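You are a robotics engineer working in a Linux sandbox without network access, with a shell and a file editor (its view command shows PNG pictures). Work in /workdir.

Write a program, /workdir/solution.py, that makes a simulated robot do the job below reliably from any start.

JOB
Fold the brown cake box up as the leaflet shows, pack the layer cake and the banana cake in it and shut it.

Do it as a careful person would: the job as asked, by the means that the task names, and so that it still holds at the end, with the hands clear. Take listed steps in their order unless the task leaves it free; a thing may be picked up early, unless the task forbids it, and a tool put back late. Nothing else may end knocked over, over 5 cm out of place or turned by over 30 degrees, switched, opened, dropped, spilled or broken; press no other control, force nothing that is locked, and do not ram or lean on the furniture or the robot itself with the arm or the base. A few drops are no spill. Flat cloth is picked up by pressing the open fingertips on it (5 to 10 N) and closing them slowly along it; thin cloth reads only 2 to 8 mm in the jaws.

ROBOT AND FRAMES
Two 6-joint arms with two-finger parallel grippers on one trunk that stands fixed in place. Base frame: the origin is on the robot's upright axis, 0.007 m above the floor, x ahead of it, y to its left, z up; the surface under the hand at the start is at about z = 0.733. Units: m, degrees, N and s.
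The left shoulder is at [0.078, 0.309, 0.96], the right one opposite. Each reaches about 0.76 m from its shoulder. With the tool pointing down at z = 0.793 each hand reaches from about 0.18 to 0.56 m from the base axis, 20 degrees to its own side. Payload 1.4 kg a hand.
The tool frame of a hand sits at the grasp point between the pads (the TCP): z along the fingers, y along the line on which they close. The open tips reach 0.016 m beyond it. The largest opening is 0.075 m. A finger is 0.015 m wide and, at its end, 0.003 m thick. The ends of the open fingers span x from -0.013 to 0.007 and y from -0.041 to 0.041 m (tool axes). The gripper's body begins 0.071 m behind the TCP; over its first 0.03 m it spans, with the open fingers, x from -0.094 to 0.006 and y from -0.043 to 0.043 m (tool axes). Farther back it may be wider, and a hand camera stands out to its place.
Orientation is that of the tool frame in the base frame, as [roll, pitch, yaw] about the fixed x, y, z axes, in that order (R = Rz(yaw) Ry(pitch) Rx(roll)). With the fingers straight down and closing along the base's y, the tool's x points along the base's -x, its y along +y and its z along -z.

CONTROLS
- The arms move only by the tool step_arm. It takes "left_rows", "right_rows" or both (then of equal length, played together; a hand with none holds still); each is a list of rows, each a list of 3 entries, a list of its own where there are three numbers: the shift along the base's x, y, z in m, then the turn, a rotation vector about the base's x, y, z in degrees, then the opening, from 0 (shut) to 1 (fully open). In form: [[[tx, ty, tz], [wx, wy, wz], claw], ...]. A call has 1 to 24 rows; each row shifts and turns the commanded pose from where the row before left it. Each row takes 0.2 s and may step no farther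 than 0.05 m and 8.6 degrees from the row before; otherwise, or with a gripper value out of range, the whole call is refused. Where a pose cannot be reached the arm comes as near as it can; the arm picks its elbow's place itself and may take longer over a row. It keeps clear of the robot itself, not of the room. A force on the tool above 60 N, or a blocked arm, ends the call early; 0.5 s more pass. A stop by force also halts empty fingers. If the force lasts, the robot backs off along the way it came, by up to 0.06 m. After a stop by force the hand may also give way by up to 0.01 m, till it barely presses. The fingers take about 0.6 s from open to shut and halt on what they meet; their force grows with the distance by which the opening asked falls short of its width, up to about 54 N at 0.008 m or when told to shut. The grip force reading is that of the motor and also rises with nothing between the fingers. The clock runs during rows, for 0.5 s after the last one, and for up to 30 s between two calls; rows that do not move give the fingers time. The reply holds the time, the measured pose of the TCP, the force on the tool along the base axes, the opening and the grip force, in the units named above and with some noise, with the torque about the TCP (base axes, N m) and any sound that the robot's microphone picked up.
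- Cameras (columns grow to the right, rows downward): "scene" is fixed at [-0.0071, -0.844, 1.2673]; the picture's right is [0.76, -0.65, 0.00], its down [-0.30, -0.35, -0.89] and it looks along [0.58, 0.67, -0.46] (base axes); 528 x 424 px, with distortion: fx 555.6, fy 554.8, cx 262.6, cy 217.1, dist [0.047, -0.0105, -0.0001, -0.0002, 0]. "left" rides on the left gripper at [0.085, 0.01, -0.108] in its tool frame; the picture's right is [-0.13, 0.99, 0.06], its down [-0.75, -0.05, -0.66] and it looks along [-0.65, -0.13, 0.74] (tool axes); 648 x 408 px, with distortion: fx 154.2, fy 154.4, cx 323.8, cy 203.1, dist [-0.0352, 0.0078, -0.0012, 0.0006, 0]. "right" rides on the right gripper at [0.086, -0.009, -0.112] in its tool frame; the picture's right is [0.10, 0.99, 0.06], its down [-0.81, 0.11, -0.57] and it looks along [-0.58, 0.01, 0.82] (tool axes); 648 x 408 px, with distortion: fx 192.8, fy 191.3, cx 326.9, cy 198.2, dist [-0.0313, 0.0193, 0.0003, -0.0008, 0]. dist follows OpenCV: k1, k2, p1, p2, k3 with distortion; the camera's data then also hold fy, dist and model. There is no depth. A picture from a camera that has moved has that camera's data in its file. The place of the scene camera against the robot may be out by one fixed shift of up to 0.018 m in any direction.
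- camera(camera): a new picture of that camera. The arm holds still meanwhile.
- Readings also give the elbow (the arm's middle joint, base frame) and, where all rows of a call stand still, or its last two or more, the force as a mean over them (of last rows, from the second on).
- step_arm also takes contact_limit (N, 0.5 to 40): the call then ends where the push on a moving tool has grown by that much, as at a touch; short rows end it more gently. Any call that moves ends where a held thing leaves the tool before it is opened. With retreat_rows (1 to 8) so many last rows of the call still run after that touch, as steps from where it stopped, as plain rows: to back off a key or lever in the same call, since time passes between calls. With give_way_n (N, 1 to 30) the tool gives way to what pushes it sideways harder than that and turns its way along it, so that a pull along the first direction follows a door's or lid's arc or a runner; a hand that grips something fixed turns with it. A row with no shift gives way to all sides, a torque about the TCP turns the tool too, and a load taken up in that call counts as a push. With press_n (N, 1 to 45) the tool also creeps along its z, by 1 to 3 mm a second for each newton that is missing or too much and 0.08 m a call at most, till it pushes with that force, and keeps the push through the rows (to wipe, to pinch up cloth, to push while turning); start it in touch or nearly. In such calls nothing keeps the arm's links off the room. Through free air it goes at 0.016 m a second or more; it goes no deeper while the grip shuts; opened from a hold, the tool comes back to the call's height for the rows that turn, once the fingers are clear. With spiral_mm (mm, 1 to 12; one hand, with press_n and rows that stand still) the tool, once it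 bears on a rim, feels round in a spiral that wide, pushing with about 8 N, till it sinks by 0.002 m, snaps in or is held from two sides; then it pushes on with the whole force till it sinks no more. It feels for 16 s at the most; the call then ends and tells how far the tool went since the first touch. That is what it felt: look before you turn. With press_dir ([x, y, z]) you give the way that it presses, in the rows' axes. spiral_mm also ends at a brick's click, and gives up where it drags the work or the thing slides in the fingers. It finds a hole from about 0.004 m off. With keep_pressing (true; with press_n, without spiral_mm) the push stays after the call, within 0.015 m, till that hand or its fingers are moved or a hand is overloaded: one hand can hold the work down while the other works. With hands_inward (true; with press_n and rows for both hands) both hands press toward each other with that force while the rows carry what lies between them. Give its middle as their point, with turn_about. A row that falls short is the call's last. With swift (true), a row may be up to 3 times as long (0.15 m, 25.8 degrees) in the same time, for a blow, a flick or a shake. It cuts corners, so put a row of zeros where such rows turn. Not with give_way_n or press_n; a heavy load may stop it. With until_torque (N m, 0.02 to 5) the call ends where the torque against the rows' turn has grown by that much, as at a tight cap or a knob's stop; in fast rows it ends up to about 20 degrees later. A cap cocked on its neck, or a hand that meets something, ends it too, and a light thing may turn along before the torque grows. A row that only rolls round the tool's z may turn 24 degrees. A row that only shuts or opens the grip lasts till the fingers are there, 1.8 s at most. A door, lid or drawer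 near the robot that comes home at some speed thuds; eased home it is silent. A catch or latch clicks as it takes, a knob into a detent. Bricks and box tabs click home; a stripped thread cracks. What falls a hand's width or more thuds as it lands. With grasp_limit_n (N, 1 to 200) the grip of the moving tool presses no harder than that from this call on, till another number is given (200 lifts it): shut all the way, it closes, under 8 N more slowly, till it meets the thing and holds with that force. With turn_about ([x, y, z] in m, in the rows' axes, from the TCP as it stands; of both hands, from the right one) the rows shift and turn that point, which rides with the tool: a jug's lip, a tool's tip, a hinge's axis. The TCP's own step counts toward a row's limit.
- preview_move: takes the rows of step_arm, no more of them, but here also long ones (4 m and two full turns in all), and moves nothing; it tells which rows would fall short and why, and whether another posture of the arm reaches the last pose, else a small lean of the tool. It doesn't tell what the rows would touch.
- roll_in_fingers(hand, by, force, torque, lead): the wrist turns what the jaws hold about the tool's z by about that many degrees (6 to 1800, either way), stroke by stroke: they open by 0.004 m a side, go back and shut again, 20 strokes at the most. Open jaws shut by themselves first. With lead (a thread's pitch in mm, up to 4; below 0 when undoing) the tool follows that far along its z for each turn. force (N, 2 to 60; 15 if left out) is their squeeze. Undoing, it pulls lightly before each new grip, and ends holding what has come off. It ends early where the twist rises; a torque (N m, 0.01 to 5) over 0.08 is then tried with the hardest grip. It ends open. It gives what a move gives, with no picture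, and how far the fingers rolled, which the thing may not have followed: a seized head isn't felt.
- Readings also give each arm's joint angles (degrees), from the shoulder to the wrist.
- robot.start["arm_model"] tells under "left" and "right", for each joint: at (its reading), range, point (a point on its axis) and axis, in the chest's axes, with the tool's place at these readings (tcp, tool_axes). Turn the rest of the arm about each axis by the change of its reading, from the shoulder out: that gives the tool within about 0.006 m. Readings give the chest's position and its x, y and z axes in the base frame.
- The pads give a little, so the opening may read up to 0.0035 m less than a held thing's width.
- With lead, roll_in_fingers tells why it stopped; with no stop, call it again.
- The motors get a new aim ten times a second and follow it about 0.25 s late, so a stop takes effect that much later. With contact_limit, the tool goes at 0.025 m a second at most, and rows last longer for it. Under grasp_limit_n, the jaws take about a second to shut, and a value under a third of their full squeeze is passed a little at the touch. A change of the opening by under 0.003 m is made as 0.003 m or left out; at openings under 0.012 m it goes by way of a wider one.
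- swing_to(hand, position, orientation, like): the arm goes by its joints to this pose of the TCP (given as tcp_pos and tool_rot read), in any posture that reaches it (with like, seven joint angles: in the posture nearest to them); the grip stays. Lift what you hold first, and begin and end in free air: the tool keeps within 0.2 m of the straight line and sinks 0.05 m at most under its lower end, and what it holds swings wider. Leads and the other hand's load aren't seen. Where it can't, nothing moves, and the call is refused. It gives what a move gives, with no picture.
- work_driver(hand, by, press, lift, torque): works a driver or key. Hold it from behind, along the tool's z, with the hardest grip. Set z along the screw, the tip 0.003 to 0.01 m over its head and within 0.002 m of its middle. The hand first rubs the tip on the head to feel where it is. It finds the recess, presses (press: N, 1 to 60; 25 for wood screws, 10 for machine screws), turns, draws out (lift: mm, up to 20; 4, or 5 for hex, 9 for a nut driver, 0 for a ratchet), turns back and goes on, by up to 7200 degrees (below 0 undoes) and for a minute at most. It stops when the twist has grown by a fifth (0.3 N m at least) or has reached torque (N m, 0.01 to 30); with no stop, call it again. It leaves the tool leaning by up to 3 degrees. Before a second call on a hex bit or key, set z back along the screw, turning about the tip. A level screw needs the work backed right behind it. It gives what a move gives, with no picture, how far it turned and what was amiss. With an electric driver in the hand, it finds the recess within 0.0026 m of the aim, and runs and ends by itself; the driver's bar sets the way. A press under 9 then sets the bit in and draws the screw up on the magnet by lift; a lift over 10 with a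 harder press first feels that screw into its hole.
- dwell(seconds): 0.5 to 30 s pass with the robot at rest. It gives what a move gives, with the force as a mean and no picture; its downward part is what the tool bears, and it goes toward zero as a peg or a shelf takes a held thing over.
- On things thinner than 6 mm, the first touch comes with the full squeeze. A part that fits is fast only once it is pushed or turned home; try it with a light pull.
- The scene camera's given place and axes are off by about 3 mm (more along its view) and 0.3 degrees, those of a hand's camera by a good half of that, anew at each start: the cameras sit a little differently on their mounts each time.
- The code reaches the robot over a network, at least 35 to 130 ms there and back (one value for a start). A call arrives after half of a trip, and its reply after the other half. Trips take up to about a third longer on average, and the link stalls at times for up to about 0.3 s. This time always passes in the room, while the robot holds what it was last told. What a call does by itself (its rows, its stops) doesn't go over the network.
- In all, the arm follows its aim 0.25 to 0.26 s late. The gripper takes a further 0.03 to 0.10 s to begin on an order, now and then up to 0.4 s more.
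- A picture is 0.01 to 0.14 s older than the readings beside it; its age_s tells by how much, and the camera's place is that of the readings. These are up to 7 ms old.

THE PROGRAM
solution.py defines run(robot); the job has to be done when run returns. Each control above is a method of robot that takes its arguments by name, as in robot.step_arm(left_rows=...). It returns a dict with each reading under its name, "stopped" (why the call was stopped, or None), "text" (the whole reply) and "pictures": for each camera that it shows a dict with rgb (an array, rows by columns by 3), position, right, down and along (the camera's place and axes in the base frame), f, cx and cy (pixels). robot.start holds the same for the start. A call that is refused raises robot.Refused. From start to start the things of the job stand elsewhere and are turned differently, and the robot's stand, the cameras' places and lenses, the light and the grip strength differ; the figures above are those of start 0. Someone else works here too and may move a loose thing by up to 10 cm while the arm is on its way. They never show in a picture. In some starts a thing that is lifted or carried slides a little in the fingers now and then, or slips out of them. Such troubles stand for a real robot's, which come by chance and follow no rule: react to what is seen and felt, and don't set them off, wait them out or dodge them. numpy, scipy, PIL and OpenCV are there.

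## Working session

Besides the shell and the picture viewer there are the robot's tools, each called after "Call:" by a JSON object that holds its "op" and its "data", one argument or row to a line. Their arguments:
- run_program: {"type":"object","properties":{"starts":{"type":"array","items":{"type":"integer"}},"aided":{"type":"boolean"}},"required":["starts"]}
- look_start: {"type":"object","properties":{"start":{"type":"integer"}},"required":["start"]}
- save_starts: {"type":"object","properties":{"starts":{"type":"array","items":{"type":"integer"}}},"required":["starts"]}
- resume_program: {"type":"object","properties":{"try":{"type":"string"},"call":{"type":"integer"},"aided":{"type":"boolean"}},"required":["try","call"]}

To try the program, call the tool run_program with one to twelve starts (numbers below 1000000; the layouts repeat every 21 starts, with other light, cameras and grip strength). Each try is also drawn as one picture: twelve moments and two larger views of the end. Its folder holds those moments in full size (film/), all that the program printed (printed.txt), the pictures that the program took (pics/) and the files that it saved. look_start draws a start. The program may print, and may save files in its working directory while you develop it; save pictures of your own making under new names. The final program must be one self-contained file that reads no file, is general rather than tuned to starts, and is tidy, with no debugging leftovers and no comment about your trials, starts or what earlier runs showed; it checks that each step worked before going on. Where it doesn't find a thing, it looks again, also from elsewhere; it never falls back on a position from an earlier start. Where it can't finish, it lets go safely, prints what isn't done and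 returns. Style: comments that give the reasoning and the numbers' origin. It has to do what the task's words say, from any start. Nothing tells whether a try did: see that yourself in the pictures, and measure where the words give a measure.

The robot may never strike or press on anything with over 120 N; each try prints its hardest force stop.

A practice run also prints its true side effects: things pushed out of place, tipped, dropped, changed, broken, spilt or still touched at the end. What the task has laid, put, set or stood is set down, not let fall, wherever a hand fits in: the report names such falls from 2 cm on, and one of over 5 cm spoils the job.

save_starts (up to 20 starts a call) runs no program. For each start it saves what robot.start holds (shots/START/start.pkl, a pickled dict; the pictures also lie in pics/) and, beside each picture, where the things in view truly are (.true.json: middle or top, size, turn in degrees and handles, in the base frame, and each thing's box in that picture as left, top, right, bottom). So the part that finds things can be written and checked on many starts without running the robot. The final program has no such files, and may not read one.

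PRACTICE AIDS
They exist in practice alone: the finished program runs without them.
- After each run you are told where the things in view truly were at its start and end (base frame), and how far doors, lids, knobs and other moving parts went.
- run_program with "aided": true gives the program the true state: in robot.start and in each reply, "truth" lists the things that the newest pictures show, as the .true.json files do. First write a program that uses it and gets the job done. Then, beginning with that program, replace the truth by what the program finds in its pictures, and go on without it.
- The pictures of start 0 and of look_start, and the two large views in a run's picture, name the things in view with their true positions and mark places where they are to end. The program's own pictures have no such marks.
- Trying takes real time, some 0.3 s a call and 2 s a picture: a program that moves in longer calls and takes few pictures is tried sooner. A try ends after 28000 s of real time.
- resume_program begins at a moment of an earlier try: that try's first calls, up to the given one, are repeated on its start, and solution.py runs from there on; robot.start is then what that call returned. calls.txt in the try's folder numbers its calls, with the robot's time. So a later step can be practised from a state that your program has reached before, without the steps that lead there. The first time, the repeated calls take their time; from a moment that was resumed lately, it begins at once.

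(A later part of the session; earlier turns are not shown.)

Call:
{"op": "run_program", "data": {
  "starts": [93,94,95,96,97,98,99,100,101,102,103,104]
}}

```text
start 93: the program ran to its end; ended at 1253 s after 845 calls; force stops 0; side effects: none; picture: runs/099_start93/film.png
truly, at the start (base frame, m): brown cake box middle [0.479, -0.159, 0.739], turned 165.0 degrees; layer cake middle [0.627, 0.062, 0.752], turned -44.0 degrees; brown cake box inside top [0.479, -0.161, 0.74], turned 165.0 degrees; banana cake middle [0.616, 0.241, 0.752], turned 37.0 degrees; brown cake box lid flap middle [0.401, -0.459, 0.739], turned to 0.0 degrees (shut 90.0, open 0.0); brown cake box right lid wing middle [0.321, -0.34, 0.739], turned to 0.0 degrees (shut 90.0, open 0.0); brown cake box lid middle [0.426, -0.364, 0.739], turned to -0.0 degrees (shut 90.0, open 0.0); brown cake box left lid wing middle [0.529, -0.394, 0.739], turned to 0.0 degrees (shut 90.0, open 0.0); brown cake box right back ear middle [0.338, -0.233, 0.739], turned to 0.0 degrees (shut 90.0, open 0.0); brown cake box back wall middle [0.452, -0.264, 0.739], turned to -0.0 degrees (shut 90.0, open 0.0); brown cake box left back ear middle [0.566, -0.293, 0.739], turned to 0.0 degrees (shut 90.0, open 0.0)
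truly, at the end (base frame, m): brown cake box wall top middle [0.471, 0.094, 0.792], turned to 83.0 degrees (shut 90.0, open 0.0); brown cake box front wall middle [0.471, 0.097, 0.766], turned to 89.5 degrees (shut 90.0, open 0.0); brown cake box inner wall middle [0.471, 0.09, 0.767], turned to 96.2 degrees (shut 90.0, open 0.0); brown cake box right lid wing middle [0.39, 0.011, 0.772], turned to 96.9 degrees (shut 90.0, open 0.0); brown cake box right side middle [0.382, 0.012, 0.766], turned to 89.2 degrees (shut 90.0, open 0.0); brown cake box lid middle [0.474, 0.011, 0.792], turned to 89.7 degrees (shut 90.0, open 0.0); brown cake box left side middle [0.566, 0.019, 0.766], turned to 89.2 degrees (shut 90.0, open 0.0)
truly, parts that move: brown cake box lid flap turns from 90 (shut) to 0 (open) degrees: 0 at the start, 0 to 117.4 on the way, 90.5 at the end; brown cake box right lid wing turns from 90 (shut) to 0 (open) degrees: 0 at the start, 0 to 162.9 on the way, 96.9 at the end; brown cake box lid turns from 90 (shut) to 0 (open) degrees: -0 at the start, -0.3 to 89.7 on the way, 89.7 at the end; brown cake box left lid wing turns from 90 (shut) to 0 (open) degrees: 0 at the start, 0 to 172 on the way, 102.6 at the end; brown cake box right back ear turns from 90 (shut) to 0 (open) degrees: 0 at the start, -17.6 to 153.2 on the way, 89.8 at the end; brown cake box back wall turns from 90 (shut) to 0 (open) degrees: -0 at the start, -0.9 to 90.5 on the way, 90.3 at the end; brown cake box left back ear turns from 90 (shut) to 0 (open) degrees: 0 at the start, -27.8 to 146.2 on the way, 89.8 at the end; brown cake box right side turns from 90 (shut) to 0 (open) degrees: -0 at the start, -0 to 142.5 on the way, 89.2 at the end
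The box is folded, packed and shut.

start 94: the program ran to its end; ended at 1343 s after 861 calls; force stops 0; side effects: none; picture: runs/099_start94/film.png
truly, at the start (base frame, m): brown cake box middle [0.405, -0.258, 0.735], turned -169.0 degrees; layer cake middle [0.583, 0.16, 0.749], turned 40.0 degrees; brown cake box inside top [0.406, -0.259, 0.737], turned -169.0 degrees; banana cake middle [0.528, 0.032, 0.749], turned -152.0 degrees; brown cake box right side middle [0.289, -0.279, 0.735], turned to 0.0 degrees (shut 90.0, open 0.0); brown cake box right front ear middle [0.27, -0.174, 0.735], turned to -0.0 degrees (shut 90.0, open 0.0); brown cake box front wall middle [0.386, -0.151, 0.735], turned to -0.0 degrees (shut 90.0, open 0.0); brown cake box wall top middle [0.38, -0.122, 0.735], turned to -0.0 degrees (shut 90.0, open 0.0); brown cake box right back ear middle [0.309, -0.385, 0.735], turned to 0.0 degrees (shut 90.0, open 0.0); brown cake box inner wall middle [0.375, -0.093, 0.735], turned to -0.0 degrees (shut 90.0, open 0.0); brown cake box back wall middle [0.425, -0.364, 0.735], turned to -0.0 degrees (shut 90.0, open 0.0); brown cake box left side middle [0.522, -0.236, 0.735], turned to 0.0 degrees (shut 90.0, open 0.0); brown cake box left front ear middle [0.502, -0.13, 0.735], turned to -0.0 degrees (shut 90.0, open 0.0); brown cake box right lid wing middle [0.339, -0.488, 0.735], turned to 0.0 degrees (shut 90.0, open 0.0); brown cake box left back ear middle [0.541, -0.342, 0.735], turned to 0.0 degrees (shut 90.0, open 0.0); brown cake box lid middle [0.444, -0.465, 0.735], turned to 0.0 degrees (shut 90.0, open 0.0)
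truly, at the end (base frame, m): brown cake box wall top middle [0.467, 0.079, 0.789], turned to 83.0 degrees (shut 90.0, open 0.0); brown cake box front wall middle [0.467, 0.082, 0.762], turned to 89.5 degrees (shut 90.0, open 0.0); brown cake box inner wall middle [0.467, 0.075, 0.763], turned to 96.2 degrees (shut 90.0, open 0.0); brown cake box right side middle [0.375, 0.001, 0.762], turned to 89.9 degrees (shut 90.0, open 0.0); brown cake box right lid wing middle [0.381, -0.003, 0.765], turned to 95.7 degrees (shut 90.0, open 0.0); brown cake box back wall middle [0.465, -0.082, 0.762], turned to 87.8 degrees (shut 90.0, open 0.0); brown cake box lid middle [0.466, -0.007, 0.786], turned to 94.3 degrees (shut 90.0, open 0.0); brown cake box left side middle [0.558, -0.001, 0.762], turned to 89.6 degrees (shut 90.0, open 0.0)
truly, parts that move: brown cake box right side turns from 90 (shut) to 0 (open) degrees: 0 at the start, 0 to 149.4 on the way, 89.9 at the end; brown cake box right front ear turns from 90 (shut) to 0 (open) degrees: -0 at the start, -39.5 to 149 on the way, 89.6 at the end; brown cake box front wall turns from 90 (shut) to 0 (open) degrees: -0 at the start, -0.6 to 90.5 on the way, 89.5 at the end; brown cake box wall top turns from 90 (shut) to 0 (open) degrees: -0 at the start, -0.1 to 98.2 on the way, 83 at the end; brown cake box right back ear turns from 90 (shut) to 0 (open) degrees: 0 at the start, -39.5 to 153.7 on the way, 89.5 at the end; brown cake box inner wall turns from 90 (shut) to 0 (open) degrees: -0 at the start, -0 to 110.3 on the way, 96.2 at the end; brown cake box back wall turns from 90 (shut) to 0 (open) degrees: -0 at the start, -0.9 to 90.5 on the way, 87.8 at the end; brown cake box left side turns from 90 (shut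) to 0 (open) degrees: 0 at the start, 0 to 148 on the way, 89.6 at the end
The box is folded, packed and shut.

start 95: the program ran to its end; ended at 1530 s after 993 calls; force stops 0; side effects: none; picture: runs/099_start95/film.png
truly, at the start (base frame, m): brown cake box middle [0.489, -0.079, 0.749], turned -177.0 degrees; layer cake middle [0.625, 0.158, 0.763], turned 174.0 degrees; brown cake box inside top [0.49, -0.08, 0.751], turned -177.0 degrees; banana cake middle [0.645, 0.283, 0.763], turned -102.0 degrees; brown cake box right lid wing middle [0.394, -0.299, 0.749], turned to 0.0 degrees (shut 90.0, open 0.0); brown cake box lid flap middle [0.507, -0.388, 0.749], turned to 0.0 degrees (shut 90.0, open 0.0); brown cake box lid middle [0.501, -0.29, 0.749], turned to 0.0 degrees (shut 90.0, open 0.0); brown cake box right back ear middle [0.378, -0.193, 0.749], turned to 0.0 degrees (shut 90.0, open 0.0); brown cake box back wall middle [0.495, -0.187, 0.749], turned to -0.0 degrees (shut 90.0, open 0.0); brown cake box left lid wing middle [0.609, -0.287, 0.749], turned to 0.0 degrees (shut 90.0, open 0.0); brown cake box right side middle [0.371, -0.085, 0.749], turned to 0.0 degrees (shut 90.0, open 0.0)
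truly, at the end (base frame, m): brown cake box wall top middle [0.466, 0.079, 0.803], turned to 80.4 degrees (shut 90.0, open 0.0); brown cake box front wall middle [0.466, 0.083, 0.776], turned to 89.5 degrees (shut 90.0, open 0.0); brown cake box inner wall middle [0.466, 0.075, 0.777], turned to 98.7 degrees (shut 90.0, open 0.0); brown cake box lid flap middle [0.466, 0.071, 0.781], turned to 87.6 degrees (shut 90.0, open 0.0); brown cake box right side middle [0.371, 0.005, 0.776], turned to 89.6 degrees (shut 90.0, open 0.0); brown cake box right lid wing middle [0.378, 0.001, 0.782], turned to 97.9 degrees (shut 90.0, open 0.0); brown cake box lid middle [0.462, -0.006, 0.803], turned to 92.1 degrees (shut 90.0, open 0.0); brown cake box back wall middle [0.459, -0.082, 0.776], turned to 87.6 degrees (shut 90.0, open 0.0); brown cake box left side middle [0.554, -0.003, 0.776], turned to 89.4 degrees (shut 90.0, open 0.0)
truly, parts that move: brown cake box right lid wing turns from 90 (shut) to 0 (open) degrees: 0 at the start, 0 to 163.9 on the way, 97.9 at the end; brown cake box lid flap turns from 90 (shut) to 0 (open) degrees: 0 at the start, 0 to 117.2 on the way, 87.6 at the end; brown cake box lid turns from 90 (shut) to 0 (open) degrees: 0 at the start, -0.9 to 92.1 on the way, 92.1 at the end; brown cake box right back ear turns from 90 (shut) to 0 (open) degrees: 0 at the start, -23.2 to 153.4 on the way, 89.5 at the end; brown cake box back wall turns from 90 (shut) to 0 (open) degrees: -0 at the start, -0.7 to 90.5 on the way, 87.6 at the end; brown cake box left lid wing turns from 90 (shut) to 0 (open) degrees: 0 at the start, 0 to 168.5 on the way, 100.1 at the end; brown cake box right side turns from 90 (shut) to 0 (open) degrees: 0 at the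 start, 0 to 144.5 on the way, 89.6 at the end; brown cake box left back ear turns from 90 (shut) to 0 (open) degrees: 0 at the start, -21.9 to 152.4 on the way, 89.5 at the end
The box is folded, packed and shut.

start 96: the program ran to its end; ended at 1305 s after 859 calls; force stops 0; side effects: none; picture: runs/099_start96/film.png
truly, at the start (base frame, m): brown cake box middle [0.505, -0.137, 0.739], turned 176.0 degrees; layer cake middle [0.547, 0.326, 0.753], turned -21.0 degrees; brown cake box inside top [0.505, -0.139, 0.74], turned 176.0 degrees; banana cake middle [0.537, 0.208, 0.753], turned -7.0 degrees; brown cake box lid flap middle [0.483, -0.446, 0.739], turned to 0.0 degrees (shut 90.0, open 0.0); brown cake box right lid wing middle [0.383, -0.344, 0.739], turned to 0.0 degrees (shut 90.0, open 0.0); brown cake box lid middle [0.49, -0.348, 0.739], turned to 0.0 degrees (shut 90.0, open 0.0); brown cake box right back ear middle [0.38, -0.237, 0.739], turned to 0.0 degrees (shut 90.0, open 0.0); brown cake box left lid wing middle [0.597, -0.359, 0.739], turned to 0.0 degrees (shut 90.0, open 0.0); brown cake box back wall middle [0.497, -0.245, 0.739], turned to -0.0 degrees (shut 90.0, open 0.0); brown cake box left back ear middle [0.615, -0.253, 0.739], turned to 0.0 degrees (shut 90.0, open 0.0); brown cake box right side middle [0.387, -0.129, 0.739], turned to 0.0 degrees (shut 90.0, open 0.0)
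truly, at the end (base frame, m): brown cake box wall top middle [0.467, 0.091, 0.793], turned to 80.8 degrees (shut 90.0, open 0.0); brown cake box front wall middle [0.467, 0.094, 0.766], turned to 89.5 degrees (shut 90.0, open 0.0); brown cake box inner wall middle [0.467, 0.087, 0.767], turned to 98.3 degrees (shut 90.0, open 0.0); brown cake box right side middle [0.375, 0.013, 0.766], turned to 89.4 degrees (shut 90.0, open 0.0); brown cake box right lid wing middle [0.381, 0.01, 0.77], turned to 95.8 degrees (shut 90.0, open 0.0); brown cake box right back ear middle [0.403, -0.065, 0.766], turned to 89.6 degrees (shut 90.0, open 0.0); brown cake box lid middle [0.466, 0.007, 0.79], turned to 92.2 degrees (shut 90.0, open 0.0); brown cake box back wall middle [0.465, -0.07, 0.766], turned to 89.2 degrees (shut 90.0, open 0.0); brown cake box left side middle [0.558, 0.011, 0.766], turned to 89.4 degrees (shut 90.0, open 0.0)
truly, parts that move: brown cake box lid flap turns from 90 (shut) to 0 (open) degrees: 0 at the start, 0 to 116.7 on the way, 87.9 at the end; brown cake box right lid wing turns from 90 (shut) to 0 (open) degrees: 0 at the start, 0 to 160.7 on the way, 95.8 at the end; brown cake box lid turns from 90 (shut) to 0 (open) degrees: 0 at the start, -1 to 92.2 on the way, 92.2 at the end; brown cake box right back ear turns from 90 (shut) to 0 (open) degrees: 0 at the start, -14.5 to 153.2 on the way, 89.6 at the end; brown cake box left lid wing turns from 90 (shut) to 0 (open) degrees: 0 at the start, 0 to 169.4 on the way, 100.9 at the end; brown cake box back wall turns from 90 (shut) to 0 (open) degrees: -0 at the start, -1.4 to 90.5 on the way, 89.2 at the end; brown cake box left back ear turns from 90 (shut) to 0 (open) degrees: 0 at the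 start, -27.8 to 152.5 on the way, 89.6 at the end; brown cake box right side turns from 90 (shut) to 0 (open) degrees: 0 at the start, 0 to 141.6 on the way, 89.4 at the end
The box is folded, packed and shut.

start 97: the program ran to its end; ended at 1417 s after 939 calls; force stops 0; side effects: none; picture: runs/099_start97/film.png
truly, at the start (base frame, m): brown cake box middle [0.477, -0.186, 0.737], turned -158.0 degrees; layer cake middle [0.66, 0.094, 0.752], turned -74.0 degrees; brown cake box inside top [0.478, -0.188, 0.739], turned -158.0 degrees; banana cake middle [0.524, 0.066, 0.752], turned -166.0 degrees; brown cake box right lid wing middle [0.46, -0.425, 0.737], turned to 0.0 degrees (shut 90.0, open 0.0); brown cake box right back ear middle [0.409, -0.33, 0.737], turned to 0.0 degrees (shut 90.0, open 0.0); brown cake box lid flap middle [0.595, -0.472, 0.737], turned to 0.0 degrees (shut 90.0, open 0.0); brown cake box lid middle [0.558, -0.381, 0.737], turned to 0.0 degrees (shut 90.0, open 0.0); brown cake box right side middle [0.368, -0.231, 0.737], turned to 0.0 degrees (shut 90.0, open 0.0); brown cake box back wall middle [0.518, -0.286, 0.737], turned to -0.0 degrees (shut 90.0, open 0.0)
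truly, at the end (base frame, m): brown cake box wall top middle [0.463, 0.081, 0.791], turned to 81.3 degrees (shut 90.0, open 0.0); brown cake box front wall middle [0.463, 0.084, 0.764], turned to 89.5 degrees (shut 90.0, open 0.0); brown cake box right side middle [0.371, 0.003, 0.764], turned to 89.5 degrees (shut 90.0, open 0.0); brown cake box right lid wing middle [0.378, -0.001, 0.772], turned to 97.3 degrees (shut 90.0, open 0.0); brown cake box lid middle [0.462, -0.005, 0.792], turned to 91.2 degrees (shut 90.0, open 0.0); brown cake box back wall middle [0.462, -0.081, 0.764], turned to 87.6 degrees (shut 90.0, open 0.0); brown cake box left side middle [0.554, 0.001, 0.764], turned to 89.3 degrees (shut 90.0, open 0.0)
truly, parts that move: brown cake box right lid wing turns from 90 (shut) to 0 (open) degrees: 0 at the start, 0 to 163.4 on the way, 97.3 at the end; brown cake box right back ear turns from 90 (shut) to 0 (open) degrees: 0 at the start, -27.3 to 153.1 on the way, 89.5 at the end; brown cake box lid flap turns from 90 (shut) to 0 (open) degrees: 0 at the start, 0 to 117.1 on the way, 88.4 at the end; brown cake box lid turns from 90 (shut) to 0 (open) degrees: 0 at the start, -0.2 to 91.2 on the way, 91.2 at the end; brown cake box right side turns from 90 (shut) to 0 (open) degrees: 0 at the start, 0 to 146 on the way, 89.5 at the end; brown cake box back wall turns from 90 (shut) to 0 (open) degrees: -0 at the start, -1.3 to 90.5 on the way, 87.6 at the end; brown cake box right front ear turns from 90 (shut) to 0 (open) degrees: -0 at the start, -27.4 to 149 on the way, 89.6 at the end; brown cake box left lid wing turns from 90 (shut) to 0 (open) degrees: 0 at the start, 0 to 169.3 on the way, 100.9 at the end
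The box is folded, packed and shut.

start 98: the program ran to its end; ended at 1424 s after 951 calls; force stops 0; side effects: none; picture: runs/099_start98/film.png
truly, at the start (base frame, m): brown cake box middle [0.421, -0.283, 0.743], turned 138.0 degrees; layer cake middle [0.476, -0.013, 0.758], turned -19.0 degrees; brown cake box inside top [0.42, -0.284, 0.744], turned 138.0 degrees; banana cake middle [0.69, 0.215, 0.758], turned 175.0 degrees; brown cake box right back ear middle [0.261, -0.283, 0.743], turned to 0.0 degrees (shut 90.0, open 0.0); brown cake box right side middle [0.334, -0.203, 0.743], turned to 0.0 degrees (shut 90.0, open 0.0); brown cake box back wall middle [0.348, -0.363, 0.743], turned to -0.0 degrees (shut 90.0, open 0.0); brown cake box right lid wing middle [0.197, -0.369, 0.743], turned to 0.0 degrees (shut 90.0, open 0.0); brown cake box right front ear middle [0.406, -0.124, 0.743], turned to -0.0 degrees (shut 90.0, open 0.0); brown cake box lid middle [0.279, -0.439, 0.743], turned to -0.0 degrees (shut 90.0, open 0.0); brown cake box front wall middle [0.494, -0.202, 0.743], turned to -0.0 degrees (shut 90.0, open 0.0); brown cake box wall top middle [0.514, -0.18, 0.743], turned to -0.0 degrees (shut 90.0, open 0.0); brown cake box left back ear middle [0.436, -0.442, 0.743], turned to 0.0 degrees (shut 90.0, open 0.0); brown cake box left side middle [0.508, -0.362, 0.743], turned to -0.0 degrees (shut 90.0, open 0.0); brown cake box inner wall middle [0.534, -0.159, 0.743], turned to -0.0 degrees (shut 90.0, open 0.0); brown cake box left lid wing middle [0.356, -0.514, 0.743], turned to 0.0 degrees (shut 90.0, open 0.0)
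truly, at the end (base frame, m): brown cake box wall top middle [0.461, 0.083, 0.796], turned to 82.4 degrees (shut 90.0, open 0.0); brown cake box front wall middle [0.461, 0.086, 0.769], turned to 89.5 degrees (shut 90.0, open 0.0); brown cake box inner wall middle [0.461, 0.079, 0.771], turned to 96.8 degrees (shut 90.0, open 0.0); brown cake box right side middle [0.373, 0.001, 0.769], turned to 90.1 degrees (shut 90.0, open 0.0); brown cake box lid middle [0.464, -0.002, 0.793], turned to 94.5 degrees (shut 90.0, open 0.0); brown cake box back wall middle [0.468, -0.078, 0.769], turned to 87.8 degrees (shut 90.0, open 0.0); brown cake box left side middle [0.556, 0.009, 0.769], turned to 89.7 degrees (shut 90.0, open 0.0); leaflet middle [0.735, -0.265, 0.874], turned -91.0 degrees
truly, parts that move: brown cake box right back ear turns from 90 (shut) to 0 (open) degrees: 0 at the start, -21 to 153.4 on the way, 89.7 at the end; brown cake box right side turns from 90 (shut) to 0 (open) degrees: 0 at the start, 0 to 143.7 on the way, 90.1 at the end; brown cake box back wall turns from 90 (shut) to 0 (open) degrees: -0 at the start, -1.3 to 90.5 on the way, 87.8 at the end; brown cake box right lid wing turns from 90 (shut) to 0 (open) degrees: 0 at the start, 0 to 161.2 on the way, 96 at the end; brown cake box right front ear turns from 90 (shut) to 0 (open) degrees: -0 at the start, -21.1 to 148.3 on the way, 89.6 at the end; brown cake box lid turns from 90 (shut) to 0 (open) degrees: -0 at the start, -0.3 to 94.5 on the way, 94.5 at the end; brown cake box front wall turns from 90 (shut) to 0 (open) degrees: -0 at the start, -1.5 to 90.5 on the way, 89.5 at the end; brown cake box wall top turns from 90 (shut) to 0 (open) degrees: -0 at the start, -0.1 to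 97.9 on the way, 82.4 at the end
The box is folded, packed and shut.

start 99: the program ran to its end; ended at 1263 s after 847 calls; force stops 0; side effects: none; picture: runs/099_start99/film.png
truly, at the start (base frame, m): brown cake box middle [0.448, -0.247, 0.738], turned 169.0 degrees; layer cake middle [0.416, 0.007, 0.751], turned 146.0 degrees; brown cake box inside top [0.448, -0.249, 0.739], turned 169.0 degrees; banana cake middle [0.531, 0.154, 0.751], turned -179.0 degrees; brown cake box right side middle [0.333, -0.223, 0.738], turned to 0.0 degrees (shut 90.0, open 0.0); brown cake box right back ear middle [0.311, -0.329, 0.738], turned to 0.0 degrees (shut 90.0, open 0.0); brown cake box right front ear middle [0.354, -0.118, 0.738], turned to -0.0 degrees (shut 90.0, open 0.0); brown cake box back wall middle [0.427, -0.353, 0.738], turned to -0.0 degrees (shut 90.0, open 0.0); brown cake box front wall middle [0.47, -0.141, 0.738], turned to -0.0 degrees (shut 90.0, open 0.0); brown cake box wall top middle [0.476, -0.111, 0.738], turned to -0.0 degrees (shut 90.0, open 0.0); brown cake box right lid wing middle [0.301, -0.436, 0.738], turned to 0.0 degrees (shut 90.0, open 0.0); brown cake box inner wall middle [0.482, -0.083, 0.738], turned to -0.0 degrees (shut 90.0, open 0.0); brown cake box lid middle [0.407, -0.454, 0.738], turned to 0.0 degrees (shut 90.0, open 0.0); brown cake box left side middle [0.564, -0.27, 0.738], turned to 0.0 degrees (shut 90.0, open 0.0); brown cake box left back ear middle [0.543, -0.376, 0.738], turned to 0.0 degrees (shut 90.0, open 0.0); brown cake box left front ear middle [0.585, -0.165, 0.738], turned to -0.0 degrees (shut 90.0, open 0.0)
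truly, at the end (base frame, m): brown cake box wall top middle [0.467, 0.083, 0.791], turned to 82.0 degrees (shut 90.0, open 0.0); brown cake box front wall middle [0.467, 0.087, 0.764], turned to 89.5 degrees (shut 90.0, open 0.0); brown cake box inner wall middle [0.467, 0.08, 0.766], turned to 97.2 degrees (shut 90.0, open 0.0); brown cake box right side middle [0.375, 0.005, 0.764], turned to 89.4 degrees (shut 90.0, open 0.0); brown cake box lid middle [0.467, 0.0, 0.788], turned to 91.4 degrees (shut 90.0, open 0.0); brown cake box back wall middle [0.467, -0.077, 0.764], turned to 90.3 degrees (shut 90.0, open 0.0); brown cake box left side middle [0.559, 0.005, 0.764], turned to 89.4 degrees (shut 90.0, open 0.0)
truly, parts that move: brown cake box right side turns from 90 (shut) to 0 (open) degrees: 0 at the start, 0 to 146.6 on the way, 89.4 at the end; brown cake box right back ear turns from 90 (shut) to 0 (open) degrees: 0 at the start, -27.9 to 153.7 on the way, 89.8 at the end; brown cake box right front ear turns from 90 (shut) to 0 (open) degrees: -0 at the start, -27.9 to 148.5 on the way, 89.6 at the end; brown cake box back wall turns from 90 (shut) to 0 (open) degrees: -0 at the start, -1.1 to 90.5 on the way, 90.3 at the end; brown cake box front wall turns from 90 (shut) to 0 (open) degrees: -0 at the start, -0.2 to 90.6 on the way, 89.5 at the end; brown cake box wall top turns from 90 (shut) to 0 (open) degrees: -0 at the start, -0.1 to 98.3 on the way, 82 at the end; brown cake box right lid wing turns from 90 (shut) to 0 (open) degrees: 0 at the start, 0 to 164 on the way, 97.7 at the end; brown cake box inner wall turns from 90 (shut) to 0 (open) degrees: -0 at the start, -0 to 107.6 on the way, 97.2 at the end
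The box is folded, packed and shut.

start 100: the program ran to its end; ended at 1625 s after 1107 calls; force stops 0; side effects: none; picture: runs/099_start100/film.png
truly, at the start (base frame, m): brown cake box middle [0.391, -0.223, 0.749], turned 170.0 degrees; layer cake middle [0.436, 0.025, 0.763], turned -148.0 degrees; brown cake box inside top [0.391, -0.225, 0.751], turned 170.0 degrees; banana cake middle [0.639, 0.1, 0.763], turned -103.0 degrees; brown cake box right side middle [0.275, -0.202, 0.749], turned to -0.0 degrees (shut 90.0, open 0.0); brown cake box back wall middle [0.372, -0.33, 0.749], turned to -0.0 degrees (shut 90.0, open 0.0); brown cake box right back ear middle [0.256, -0.308, 0.749], turned to 0.0 degrees (shut 90.0, open 0.0); brown cake box front wall middle [0.41, -0.116, 0.749], turned to -0.0 degrees (shut 90.0, open 0.0); brown cake box right front ear middle [0.294, -0.096, 0.749], turned to -0.0 degrees (shut 90.0, open 0.0); brown cake box wall top middle [0.416, -0.087, 0.749], turned to -0.0 degrees (shut 90.0, open 0.0); brown cake box left side middle [0.508, -0.244, 0.749], turned to 0.0 degrees (shut 90.0, open 0.0); brown cake box left back ear middle [0.489, -0.35, 0.749], turned to 0.0 degrees (shut 90.0, open 0.0); brown cake box inner wall middle [0.421, -0.058, 0.749], turned to -0.0 degrees (shut 90.0, open 0.0); brown cake box lid middle [0.354, -0.431, 0.749], turned to 0.0 degrees (shut 90.0, open 0.0); brown cake box left front ear middle [0.526, -0.138, 0.749], turned to -0.0 degrees (shut 90.0, open 0.0); brown cake box right lid wing middle [0.248, -0.415, 0.749], turned to 0.0 degrees (shut 90.0, open 0.0)
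truly, at the end (base frame, m): brown cake box wall top middle [0.44, 0.085, 0.803], turned to 82.2 degrees (shut 90.0, open 0.0); brown cake box front wall middle [0.44, 0.088, 0.776], turned to 89.5 degrees (shut 90.0, open 0.0); brown cake box inner wall middle [0.44, 0.081, 0.777], turned to 97.0 degrees (shut 90.0, open 0.0); brown cake box right side middle [0.349, 0.005, 0.776], turned to 89.5 degrees (shut 90.0, open 0.0); brown cake box right lid wing middle [0.359, 0.001, 0.78], turned to 102.9 degrees (shut 90.0, open 0.0); brown cake box lid middle [0.441, -0.001, 0.8], turned to 93.5 degrees (shut 90.0, open 0.0); brown cake box back wall middle [0.442, -0.077, 0.776], turned to 87.8 degrees (shut 90.0, open 0.0); brown cake box left side middle [0.533, 0.007, 0.776], turned to 89.5 degrees (shut 90.0, open 0.0)
truly, parts that move: brown cake box right side turns from 90 (shut) to 0 (open) degrees: -0 at the start, -0 to 142.4 on the way, 89.5 at the end; brown cake box back wall turns from 90 (shut) to 0 (open) degrees: -0 at the start, -1.1 to 90.5 on the way, 87.8 at the end; brown cake box right back ear turns from 90 (shut) to 0 (open) degrees: 0 at the start, -17.1 to 153.4 on the way, 89.5 at the end; brown cake box front wall turns from 90 (shut) to 0 (open) degrees: -0 at the start, -1.9 to 91.4 on the way, 89.5 at the end; brown cake box right front ear turns from 90 (shut) to 0 (open) degrees: -0 at the start, -17.1 to 148.7 on the way, 89.6 at the end; brown cake box wall top turns from 90 (shut) to 0 (open) degrees: -0 at the start, -0 to 98.7 on the way, 82.2 at the end; brown cake box left side turns from 90 (shut) to 0 (open) degrees: 0 at the start, 0 to 145.5 on the way, 89.5 at the end; brown cake box left back ear turns from 90 (shut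) to 0 (open) degrees: 0 at the start, -17.3 to 148.6 on the way, 89.5 at the end
The box is folded, packed and shut.

start 101: the program ran to its end; ended at 1479 s after 968 calls; force stops 0; side effects: none; picture: runs/099_start101/film.png
truly, at the start (base frame, m): brown cake box middle [0.459, -0.213, 0.735], turned -160.0 degrees; layer cake middle [0.483, 0.11, 0.748], turned 89.0 degrees; brown cake box inside top [0.46, -0.215, 0.736], turned -160.0 degrees; banana cake middle [0.686, 0.274, 0.748], turned -34.0 degrees; brown cake box right front ear middle [0.311, -0.153, 0.735], turned to -0.0 degrees (shut 90.0, open 0.0); brown cake box right side middle [0.348, -0.254, 0.735], turned to 0.0 degrees (shut 90.0, open 0.0); brown cake box front wall middle [0.422, -0.112, 0.735], turned to -0.0 degrees (shut 90.0, open 0.0); brown cake box wall top middle [0.412, -0.084, 0.735], turned to -0.0 degrees (shut 90.0, open 0.0); brown cake box inner wall middle [0.402, -0.056, 0.735], turned to -0.0 degrees (shut 90.0, open 0.0); brown cake box right back ear middle [0.385, -0.355, 0.735], turned to 0.0 degrees (shut 90.0, open 0.0); brown cake box back wall middle [0.496, -0.315, 0.735], turned to -0.0 degrees (shut 90.0, open 0.0); brown cake box left front ear middle [0.533, -0.072, 0.735], turned to -0.0 degrees (shut 90.0, open 0.0); brown cake box left side middle [0.57, -0.173, 0.735], turned to 0.0 degrees (shut 90.0, open 0.0); brown cake box left back ear middle [0.607, -0.274, 0.735], turned to 0.0 degrees (shut 90.0, open 0.0); brown cake box right lid wing middle [0.431, -0.452, 0.735], turned to 0.0 degrees (shut 90.0, open 0.0); brown cake box lid middle [0.531, -0.412, 0.735], turned to 0.0 degrees (shut 90.0, open 0.0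)
truly, at the end (base frame, m): brown cake box wall top middle [0.468, 0.094, 0.789], turned to 82.0 degrees (shut 90.0, open 0.0); brown cake box front wall middle [0.468, 0.098, 0.762], turned to 89.5 degrees (shut 90.0, open 0.0); brown cake box inner wall middle [0.468, 0.09, 0.763], turned to 97.1 degrees (shut 90.0, open 0.0); brown cake box right side middle [0.378, 0.014, 0.762], turned to 89.6 degrees (shut 90.0, open 0.0); brown cake box lid middle [0.47, 0.01, 0.785], turned to 93.2 degrees (shut 90.0, open 0.0); brown cake box back wall middle [0.472, -0.066, 0.762], turned to 89.3 degrees (shut 90.0, open 0.0); brown cake box left side middle [0.562, 0.018, 0.762], turned to 89.6 degrees (shut 90.0, open 0.0)
truly, parts that move: brown cake box right front ear turns from 90 (shut) to 0 (open) degrees: -0 at the start, -21.4 to 148.8 on the way, 89.6 at the end; brown cake box right side turns from 90 (shut) to 0 (open) degrees: 0 at the start, 0 to 143.9 on the way, 89.6 at the end; brown cake box front wall turns from 90 (shut) to 0 (open) degrees: -0 at the start, -1 to 90.5 on the way, 89.5 at the end; brown cake box wall top turns from 90 (shut) to 0 (open) degrees: -0 at the start, -0 to 98.5 on the way, 82 at the end; brown cake box inner wall turns from 90 (shut) to 0 (open) degrees: -0 at the start, -0 to 110.6 on the way, 97.1 at the end; brown cake box right back ear turns from 90 (shut) to 0 (open) degrees: 0 at the start, -21.4 to 153.3 on the way, 89.6 at the end; brown cake box back wall turns from 90 (shut) to 0 (open) degrees: -0 at the start, -0.6 to 90.5 on the way, 89.3 at the end; brown cake box left front ear turns from 90 (shut) to 0 (open) degrees: -0 at the start, -27.8 to 145.8 on the way, 89.6 at the end
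The box is folded, packed and shut.

start 102: the program ran to its end; ended at 1406 s after 941 calls; force stops 0; side effects: none; picture: runs/099_start102/film.png
truly, at the start (base frame, m): brown cake box middle [0.482, -0.217, 0.748], turned -156.0 degrees; layer cake middle [0.657, 0.047, 0.762], turned -26.0 degrees; brown cake box inside top [0.483, -0.219, 0.749], turned -156.0 degrees; banana cake middle [0.5, 0.139, 0.762], turned -86.0 degrees; brown cake box right side middle [0.375, -0.266, 0.748], turned to 0.0 degrees (shut 90.0, open 0.0); brown cake box right front ear middle [0.33, -0.168, 0.748], turned to -0.0 degrees (shut 90.0, open 0.0); brown cake box right back ear middle [0.419, -0.364, 0.748], turned to 0.0 degrees (shut 90.0, open 0.0); brown cake box front wall middle [0.437, -0.119, 0.748], turned to -0.0 degrees (shut 90.0, open 0.0); brown cake box wall top middle [0.425, -0.092, 0.748], turned to -0.0 degrees (shut 90.0, open 0.0); brown cake box inner wall middle [0.413, -0.065, 0.748], turned to -0.0 degrees (shut 90.0, open 0.0); brown cake box back wall middle [0.527, -0.316, 0.748], turned to -0.0 degrees (shut 90.0, open 0.0); brown cake box right lid wing middle [0.473, -0.457, 0.748], turned to 0.0 degrees (shut 90.0, open 0.0); brown cake box left side middle [0.59, -0.168, 0.748], turned to 0.0 degrees (shut 90.0, open 0.0); brown cake box left front ear middle [0.545, -0.071, 0.748], turned to -0.0 degrees (shut 90.0, open 0.0); brown cake box lid middle [0.57, -0.41, 0.748], turned to 0.0 degrees (shut 90.0, open 0.0); brown cake box left back ear middle [0.634, -0.266, 0.748], turned to 0.0 degrees (shut 90.0, open 0.0)
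truly, at the end (base frame, m): brown cake box wall top middle [0.447, 0.079, 0.801], turned to 81.4 degrees (shut 90.0, open 0.0); brown cake box front wall middle [0.447, 0.082, 0.774], turned to 89.5 degrees (shut 90.0, open 0.0); brown cake box inner wall middle [0.447, 0.075, 0.776], turned to 97.7 degrees (shut 90.0, open 0.0); brown cake box right side middle [0.356, -0.001, 0.774], turned to 90.2 degrees (shut 90.0, open 0.0); brown cake box right lid wing middle [0.364, -0.005, 0.78], turned to 97.4 degrees (shut 90.0, open 0.0); brown cake box lid middle [0.448, -0.007, 0.8], turned to 92.7 degrees (shut 90.0, open 0.0); brown cake box back wall middle [0.449, -0.083, 0.774], turned to 87.7 degrees (shut 90.0, open 0.0)
truly, parts that move: brown cake box right side turns from 90 (shut) to 0 (open) degrees: 0 at the start, 0 to 149 on the way, 90.2 at the end; brown cake box right front ear turns from 90 (shut) to 0 (open) degrees: -0 at the start, -37.7 to 148.2 on the way, 89.6 at the end; brown cake box right back ear turns from 90 (shut) to 0 (open) degrees: 0 at the start, -37.7 to 153.4 on the way, 89.5 at the end; brown cake box front wall turns from 90 (shut) to 0 (open) degrees: -0 at the start, -1.4 to 90.5 on the way, 89.5 at the end; brown cake box wall top turns from 90 (shut) to 0 (open) degrees: -0 at the start, -0.1 to 98.8 on the way, 81.4 at the end; brown cake box inner wall turns from 90 (shut) to 0 (open) degrees: -0 at the start, -0.1 to 110.3 on the way, 97.7 at the end; brown cake box back wall turns from 90 (shut) to 0 (open) degrees: -0 at the start, -0.8 to 90.5 on the way, 87.7 at the end; brown cake box right lid wing turns from 90 (shut) to 0 (open) degrees: 0 at the start, 0 to 163.5 on the way, 97.4 at the end
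The box is folded, packed and shut.

start 103: the program ran to its end; ended at 1456 s after 998 calls; force stops 0; side effects: none; picture: runs/099_start103/film.png
truly, at the start (base frame, m): brown cake box middle [0.424, -0.349, 0.748], turned -170.0 degrees; layer cake middle [0.49, -0.06, 0.763], turned 20.0 degrees; brown cake box inside top [0.424, -0.351, 0.749], turned -170.0 degrees; banana cake middle [0.473, 0.077, 0.763], turned 67.0 degrees; brown cake box right side middle [0.308, -0.37, 0.748], turned to 0.0 degrees (shut 90.0, open 0.0); brown cake box right front ear middle [0.289, -0.264, 0.748], turned to -0.0 degrees (shut 90.0, open 0.0); brown cake box right back ear middle [0.327, -0.476, 0.748], turned to 0.0 degrees (shut 90.0, open 0.0); brown cake box front wall middle [0.405, -0.243, 0.748], turned to -0.0 degrees (shut 90.0, open 0.0); brown cake box wall top middle [0.4, -0.213, 0.748], turned to -0.0 degrees (shut 90.0, open 0.0); brown cake box back wall middle [0.443, -0.456, 0.748], turned to -0.0 degrees (shut 90.0, open 0.0); brown cake box inner wall middle [0.394, -0.184, 0.748], turned to -0.0 degrees (shut 90.0, open 0.0); brown cake box left side middle [0.54, -0.328, 0.748], turned to 0.0 degrees (shut 90.0, open 0.0); brown cake box right lid wing middle [0.356, -0.579, 0.748], turned to 0.0 degrees (shut 90.0, open 0.0); brown cake box left front ear middle [0.521, -0.222, 0.748], turned to -0.0 degrees (shut 90.0, open 0.0); brown cake box lid middle [0.462, -0.557, 0.748], turned to 0.0 degrees (shut 90.0, open 0.0); brown cake box left back ear middle [0.559, -0.434, 0.748], turned to 0.0 degrees (shut 90.0, open 0.0)
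truly, at the end (base frame, m): brown cake box wall top middle [0.468, 0.08, 0.802], turned to 81.3 degrees (shut 90.0, open 0.0); brown cake box front wall middle [0.468, 0.083, 0.775], turned to 89.5 degrees (shut 90.0, open 0.0); brown cake box inner wall middle [0.469, 0.076, 0.776], turned to 97.8 degrees (shut 90.0, open 0.0); brown cake box right side middle [0.378, 0.001, 0.775], turned to 89.8 degrees (shut 90.0, open 0.0); brown cake box right lid wing middle [0.385, -0.003, 0.778], turned to 96.4 degrees (shut 90.0, open 0.0); brown cake box lid middle [0.469, -0.006, 0.799], turned to 93.8 degrees (shut 90.0, open 0.0); brown cake box back wall middle [0.47, -0.081, 0.775], turned to 87.7 degrees (shut 90.0, open 0.0); brown cake box left side middle [0.561, 0.002, 0.775], turned to 89.6 degrees (shut 90.0, open 0.0); leaflet middle [0.757, -0.293, 0.879], turned -92.0 degrees
truly, parts that move: brown cake box right side turns from 90 (shut) to 0 (open) degrees: 0 at the start, 0 to 146.7 on the way, 89.8 at the end; brown cake box right front ear turns from 90 (shut) to 0 (open) degrees: -0 at the start, -27.9 to 148.5 on the way, 89.6 at the end; brown cake box right back ear turns from 90 (shut) to 0 (open) degrees: 0 at the start, -27.9 to 153.4 on the way, 89.5 at the end; brown cake box front wall turns from 90 (shut) to 0 (open) degrees: -0 at the start, -0.8 to 90.6 on the way, 89.5 at the end; brown cake box wall top turns from 90 (shut) to 0 (open) degrees: -0 at the start, -0.1 to 97.9 on the way, 81.3 at the end; brown cake box back wall turns from 90 (shut) to 0 (open) degrees: -0 at the start, -1.4 to 90.5 on the way, 87.7 at the end; brown cake box inner wall turns from 90 (shut) to 0 (open) degrees: -0 at the start, -0.2 to 110.4 on the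 way, 97.8 at the end; brown cake box left side turns from 90 (shut) to 0 (open) degrees: 0 at the start, 0 to 147.8 on the way, 89.6 at the end
The box is folded, packed and shut.

start 104: the program ran to its end; ended at 1424 s after 950 calls; force stops 0; side effects: none; picture: runs/099_start104/film.png
truly, at the start (base frame, m): brown cake box middle [0.463, -0.15, 0.733], turned -179.0 degrees; layer cake middle [0.386, 0.078, 0.747], turned -159.0 degrees; brown cake box inside top [0.463, -0.151, 0.735], turned -179.0 degrees; banana cake middle [0.63, 0.113, 0.747], turned 172.0 degrees; brown cake box right back ear middle [0.346, -0.258, 0.733], turned to 0.0 degrees (shut 90.0, open 0.0); brown cake box right side middle [0.345, -0.151, 0.733], turned to 0.0 degrees (shut 90.0, open 0.0); brown cake box right front ear middle [0.344, -0.043, 0.733], turned to -0.0 degrees (shut 90.0, open 0.0); brown cake box inner wall middle [0.461, 0.018, 0.733], turned to -0.0 degrees (shut 90.0, open 0.0); brown cake box wall top middle [0.462, -0.012, 0.733], turned to -0.0 degrees (shut 90.0, open 0.0); brown cake box back wall middle [0.464, -0.258, 0.733], turned to -0.0 degrees (shut 90.0, open 0.0); brown cake box right lid wing middle [0.357, -0.365, 0.733], turned to 0.0 degrees (shut 90.0, open 0.0); brown cake box front wall middle [0.462, -0.041, 0.733], turned to -0.0 degrees (shut 90.0, open 0.0); brown cake box lid middle [0.465, -0.361, 0.733], turned to 0.0 degrees (shut 90.0, open 0.0); brown cake box left back ear middle [0.582, -0.256, 0.733], turned to 0.0 degrees (shut 90.0, open 0.0); brown cake box left side middle [0.581, -0.149, 0.733], turned to 0.0 degrees (shut 90.0, open 0.0); brown cake box left front ear middle [0.58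, -0.041, 0.733], turned to -0.0 degrees (shut 90.0, open 0.0)
truly, at the end (base frame, m): brown cake box wall top middle [0.479, 0.091, 0.787], turned to 82.6 degrees (shut 90.0, open 0.0); brown cake box front wall middle [0.479, 0.094, 0.76], turned to 89.5 degrees (shut 90.0, open 0.0); brown cake box inner wall middle [0.479, 0.087, 0.761], turned to 96.6 degrees (shut 90.0, open 0.0); brown cake box right side middle [0.385, 0.016, 0.76], turned to 89.5 degrees (shut 90.0, open 0.0); brown cake box right lid wing middle [0.392, 0.012, 0.765], turned to 97.2 degrees (shut 90.0, open 0.0); brown cake box lid middle [0.476, 0.005, 0.785], turned to 93.1 degrees (shut 90.0, open 0.0); brown cake box back wall middle [0.473, -0.07, 0.76], turned to 87.7 degrees (shut 90.0, open 0.0); brown cake box left side middle [0.568, 0.009, 0.76], turned to 89.5 degrees (shut 90.0, open 0.0)
truly, parts that move: brown cake box right back ear turns from 90 (shut) to 0 (open) degrees: 0 at the start, -14.7 to 153.3 on the way, 89.5 at the end; brown cake box right side turns from 90 (shut) to 0 (open) degrees: 0 at the start, 0 to 141.7 on the way, 89.5 at the end; brown cake box right front ear turns from 90 (shut) to 0 (open) degrees: -0 at the start, -14.8 to 148.6 on the way, 89.6 at the end; brown cake box inner wall turns from 90 (shut) to 0 (open) degrees: -0 at the start, -0 to 109.8 on the way, 96.6 at the end; brown cake box wall top turns from 90 (shut) to 0 (open) degrees: -0 at the start, -0 to 97.8 on the way, 82.6 at the end; brown cake box back wall turns from 90 (shut) to 0 (open) degrees: -0 at the start, -1.2 to 90.5 on the way, 87.7 at the end; brown cake box right lid wing turns from 90 (shut) to 0 (open) degrees: 0 at the start, 0 to 163.2 on the way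, 97.2 at the end; brown cake box front wall turns from 90 (shut) to 0 (open) degrees: -0 at the start, -3.2 to 90.7 on the way, 89.5 at the end
The box is folded, packed and shut.
```

```bash
cd /workdir; cp solution.py dev/solution_099.py; ls runs/099_start93; ls runs/099_start93/film; ls runs/099_start93/pics | grep png | tail -32 | tr '\n' ' '; cat src/h_lid.py
```

```text
calls.txt
film
film.png
pics
printed.txt
solution.py
00_0s.png
01_95s.png
02_225s.png
03_382s.png
04_508s.png
05_655s.png
06_822s.png
07_877s.png
08_944s.png
09_1033s.png
10_1150s.png
11_1253s.png
644_scene.png 659_right.png 660_scene.png 673_right.png 674_scene.png 697_right.png 698_left.png 699_scene.png 703_left.png 704_scene.png 706_left.png 708_left.png 711_left.png 717_left.png 760_left.png 761_scene.png 763_left.png 764_scene.png 766_left.png 768_left.png 771_left.png 774_left.png 810_left.png 811_scene.png 815_right.png 816_left.png 817_scene.png 841_left.png 842_scene.png 881_right.png 882_left.png 883_scene.png 

# ---------------------------------------------------------------- the lid

def strayed(rig):
    return norm(rig.belief.place[:2] - LID_SPOT) > 30 or abs(rig.belief.place[3]) > 10


def hold_front(rig):
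    """The left hand holds the front wall lightly, or the empty box would tip when its lid is pushed.
    It leads a box that has strayed back to its spot, since only there can the right arm get behind it."""
    hand, grip = rig.left, placed(aim((0.35, 0, -1), EY), np.array([-25, 78, 32]))
    hand.travel(rig.belief.box @ grip, 30)
    hand.settle(2)
    hand.move(gap=7)
    if strayed(rig):
        rig.belief.place[[0, 1, 3]] = *LID_SPOT, 0
        hand.move(rig.belief.box @ grip, speed=60)
        hand.settle(2)


def from_behind(rig, tilt, point):
    """The right hand's pose with its shut fingers on a point, leaning back by `tilt`."""
    return rig.at((0.3, sind(tilt), -cosd(tilt)), EY, point)


def on_lid(rig, back, lid, r, gap=0):
    """The right hand's pose on the lid's outer face, r from its hinge."""
    return from_behind(rig, np.interp(back, (60, 90), (58, 50)),
                       outside("lid", -10, LID_V - r, 1.5 + gap, back=back, lid=lid))


def push_lid(rig, stations):
    """Leads the lid through stations of (back wall's angle, lid's angle, fingertip's distance from the hinge)."""
    for a, b in zip(stations, stations[1:]):
        rig.right.move([on_lid(rig, *between) for between in np.linspace(a, b, 3)[1:]],
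                       push=rig.right.needed(6), speed=100)
        if norm(rig.right.miss) > 25:
            raise Upset


def lift_by_flap(rig, flap):
    """Lifts the lid by its flap as far as the two arms leave room; it springs back to a gap that takes a finger."""
    hand = rig.right

    def grip(way, back, lid, flap):
        frame = rig.belief.box @ panel_frames(dict(back=back, lid=lid, flap=flap))["flap"]
        return frame @ placed(aim((0.35, 1, 0), way * EZ), np.array([0, FLAP_V - 22, 0]))

    stations = [(0, 0, flap), (0, 0, 100), (7, 5, 100), (12, 10, 100), (18, 17, 100), (25, 21, 100)]
    way = hand.way_round(lambda way: [grip(way, *station) for station in stations])
    hand.travel(grip(way, *stations[0]), 40)
    hand.move(gap=0)
    hand.move([grip(way, *station) for station in stations], speed=100)
    rig.dwell(4)
    hand.move(grip(way, 12, 5, 75))
    hand.move(gap=50)
    hand.move(hand.goal @ shift(0, 0, -30))


# The back wall and the lid give alike at first; then the wall stands against the ears and the lid alone turns.
RISING = [(14, 11, 135), (25, 18, 135), (42, 15, 135), (60, 12, 135), (80, 12, 135)]


def stand_back_wall(rig, back, lid):
    """Gets the right hand's fingers under the lid and pushes it up till the back wall stands."""
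    hand = rig.right
    if back + lid < 20:
        hand.travel(from_behind(rig, 58, (-10, FLAP_V - 48, 25)), 0, 120)
        hand.move(from_behind(rig, 58, (-10, FLAP_V - 23, 6)))
        hand.settle(2)
        hand.move(from_behind(rig, 58, (-10, FLAP_V + 15, 6)), speed=80)
    else:
        hand.travel(shift(*-70 * rig.belief.box[:3, 1]) @ on_lid(rig, back, lid, 135), 0, 240)
        hand.move(on_lid(rig, back, lid, 135, 2), speed=100)
    ahead = [station for station in RISING if sum(station[:2]) > back + lid + 8]
    push_lid(rig, [(back, lid, 135), *ahead, (90, max(back + lid - 90, 20), 135)])
    rig.dwell(4)


def look_at_lid(rig):
    """The lid's angle shows by where its end is over the table, so the right hand looks from high above that.
    Seen edge-on, an open lid could pass for a shut one; but then the left hand sees its face."""
    rig.left.rest()
    rig.right.move(rig.right.raised(rig.right.goal, 240))
    folds = rig.look(rig.right, 40, -170, rot(EY, -10) @ DOWN, 270, ("left", "scene"))
    rig.right.travel(placed(aim((0.3, 0.5, -0.87), EY), np.r_[LID_SPOT, rig.belief.place[2]] + (-40, -420, 150)),
                     height=240)
    return folds


def raise_lid(rig):
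    for _ in tries(5, "the lid does not come up"):
        folds = rig.belief.folds
        if folds["back"] > 30:
            return
        with attempt(rig.right, rig.left):
            if rig.left.gap > 10:
                hold_front(rig)
            if outside("lid", 0, FLAP_V, **folds)[2] < 12:
                for name, angle, sigma in (("back", 8, 4), ("lid", 3, 3), ("flap", None, 3)):
                    rig.belief.expect(name, angle, sigma)
                lift_by_flap(rig, folds["flap"])
                rig.look(rig.right, 0, -280)
                continue
            rig.belief.expect("back", 42, 15)
            rig.belief.expect("lid", 6, 3)
            stand_back_wall(rig, folds["back"], folds["lid"])
            rig.right.move([on_lid(rig, back, 5, 135) for back in (75, 60, 45)], push=NONE, speed=100)
            rig.right.move(shift(*-90 * rig.belief.box[:3, 1]) @ rig.right.goal)
            rig.left.move(gap=30)
        look_at_lid(rig)


def before_front(rig, v, z):
    return rig.at((0.2, -1, -0.7), EY, (-10, v, z))


def lower_lid(rig, back, lid):
    """Bends the lid down till the right hand alone can keep it so, with the flap still well above the front wall.
    Up to then the box would slide off, so the left hand stops it. Gives the lid's angle."""
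    left = rig.left
    if back + lid < 100 and strayed(rig):
        hold_front(rig)
        left.move(gap=30)
    left.travel(before_front(rig, 150, 45), 0)
    left.move(before_front(rig, 84, 40), speed=60)
    left.settle(2)
    stand_back_wall(rig, back, lid)
    push_lid(rig, [(90, max(back + lid - 90, angle), r)
                   for angle, r in ((20, 135), (33, 110), (48, 85), (58, 85), (66, 85))])
    rig.dwell(6)
    left.move(before_front(rig, 140, 50))
    left.move(before_front(rig, 140, 130), JAWS)
    rig.belief.expect("back", 89, 2)
    rig.belief.expect("lid", max(back + lid - 90, 66), 8)
    rig.track([rig.view("left"), rig.view("scene")])
    return rig.belief.folds["back"] + rig.belief.folds["lid"] - 90


def on_top(lid, gap=0):
    return outside("lid", 10, FLAP_V + 42, gap, back=90, lid=lid)


def over_lid(rig, lid, tilt, gap):
    return rig.at((0.25, -sind(tilt), -cosd(tilt)), (0, cosd(tilt), -sind(tilt)), on_top(lid), fingertip(-1, gap))


def tuck_flap(rig, lid, flap):
    """The left hand forks over the lid's corner, bends the flap past square and leads it in behind the front wall."""
    left, right = rig.hands

    def fork(lid, flap):
        a, b = on_top(lid, 4), outside("flap", 10, FLAP_V - 30, back=90, lid=lid, flap=flap)
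        return rig.at(np.cross(unit(b - a), EX) + 0.2 * EX, b - a, (a + b) / 2), norm(b - a)

    T, gap = fork(lid - 7, flap)
    left.move(T @ shift(0, 0, -25), gap)
    left.settle(3)
    left.move(T, speed=50)
    # The left hand now pushes the box backward, so the right one leaves the lid and backs the box instead.
    right.move([on_lid(rig, 90, lid - 6, 70, 30), on_lid(rig, 90, lid - 6, -20, 35),
                from_behind(rig, 50, (10, -110, 40))], push=NONE)
    right.move(from_behind(rig, 50, (10, -84, 40)), speed=50)
    for angle, flap in ((57, 80), (56, 95), (55, 110), (55, 118), (55, 118),
                        (62, 116), (68, 114), (73, 112), (77, 108), (80, 104)):
        T, gap = fork(max(angle, lid - 13), flap)
        right.move(push=right.needed(8))
        left.contact = fingertip(1, gap)
        left.move(T, gap, left.needed(8), speed=50)
    # The lid would spring up again, so the finger on it presses on while the other one lets the flap onto the wall.
    press_lid(rig, [(81, 22, 52), (83, 10, 54), (85, 2, 70)])


def press_lid(rig, stations):
    """One finger presses the lid through stations of (angle, hand's lean, opening) and on down till it is flush.
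    By then the hand leans so that the other finger can't land on the front wall."""
    left, right = rig.hands
    for angle, tilt, gap in stations + [(angle, -8, 70) for angle in (87, 89, 89.5, 90, 90)]:
        if angle == 90 and right.push.any():  # freed later, the back wall would spring out and lift the lid again
            right.move(from_behind(rig, 50, (10, -200, 60)), push=NONE)
        push, left.contact = left.needed(14) * (0.3, 0.3, 1), fingertip(-1, gap)
        left.move(over_lid(rig, angle, tilt, gap), gap, push, speed=50)
    rig.dwell(6)
    left.move(shift(0, 0, 90) @ left.goal, push=NONE)


def shut(rig):
    for _ in tries(5, "the lid does not stay shut"):
        folds = look_at_lid(rig)
        ajar = 180 - folds["back"] - folds["lid"]
        if ajar < 3:
            return
        with attempt(*rig.hands):
            if ajar < 12:  # so low, the flap can only be inside
                rig.left.travel(over_lid(rig, 86 - ajar, -8, 70), 70, 100)
                press_lid(rig, [(90 - ajar, -8, 70)])
            else:
                tuck_flap(rig, lower_lid(rig, folds["back"], folds["lid"]), folds["flap"])
        for name, sigma in (("back", 15), ("lid", 20), ("flap", 14)):
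            rig.belief.expect(name, 90, sigma)
```

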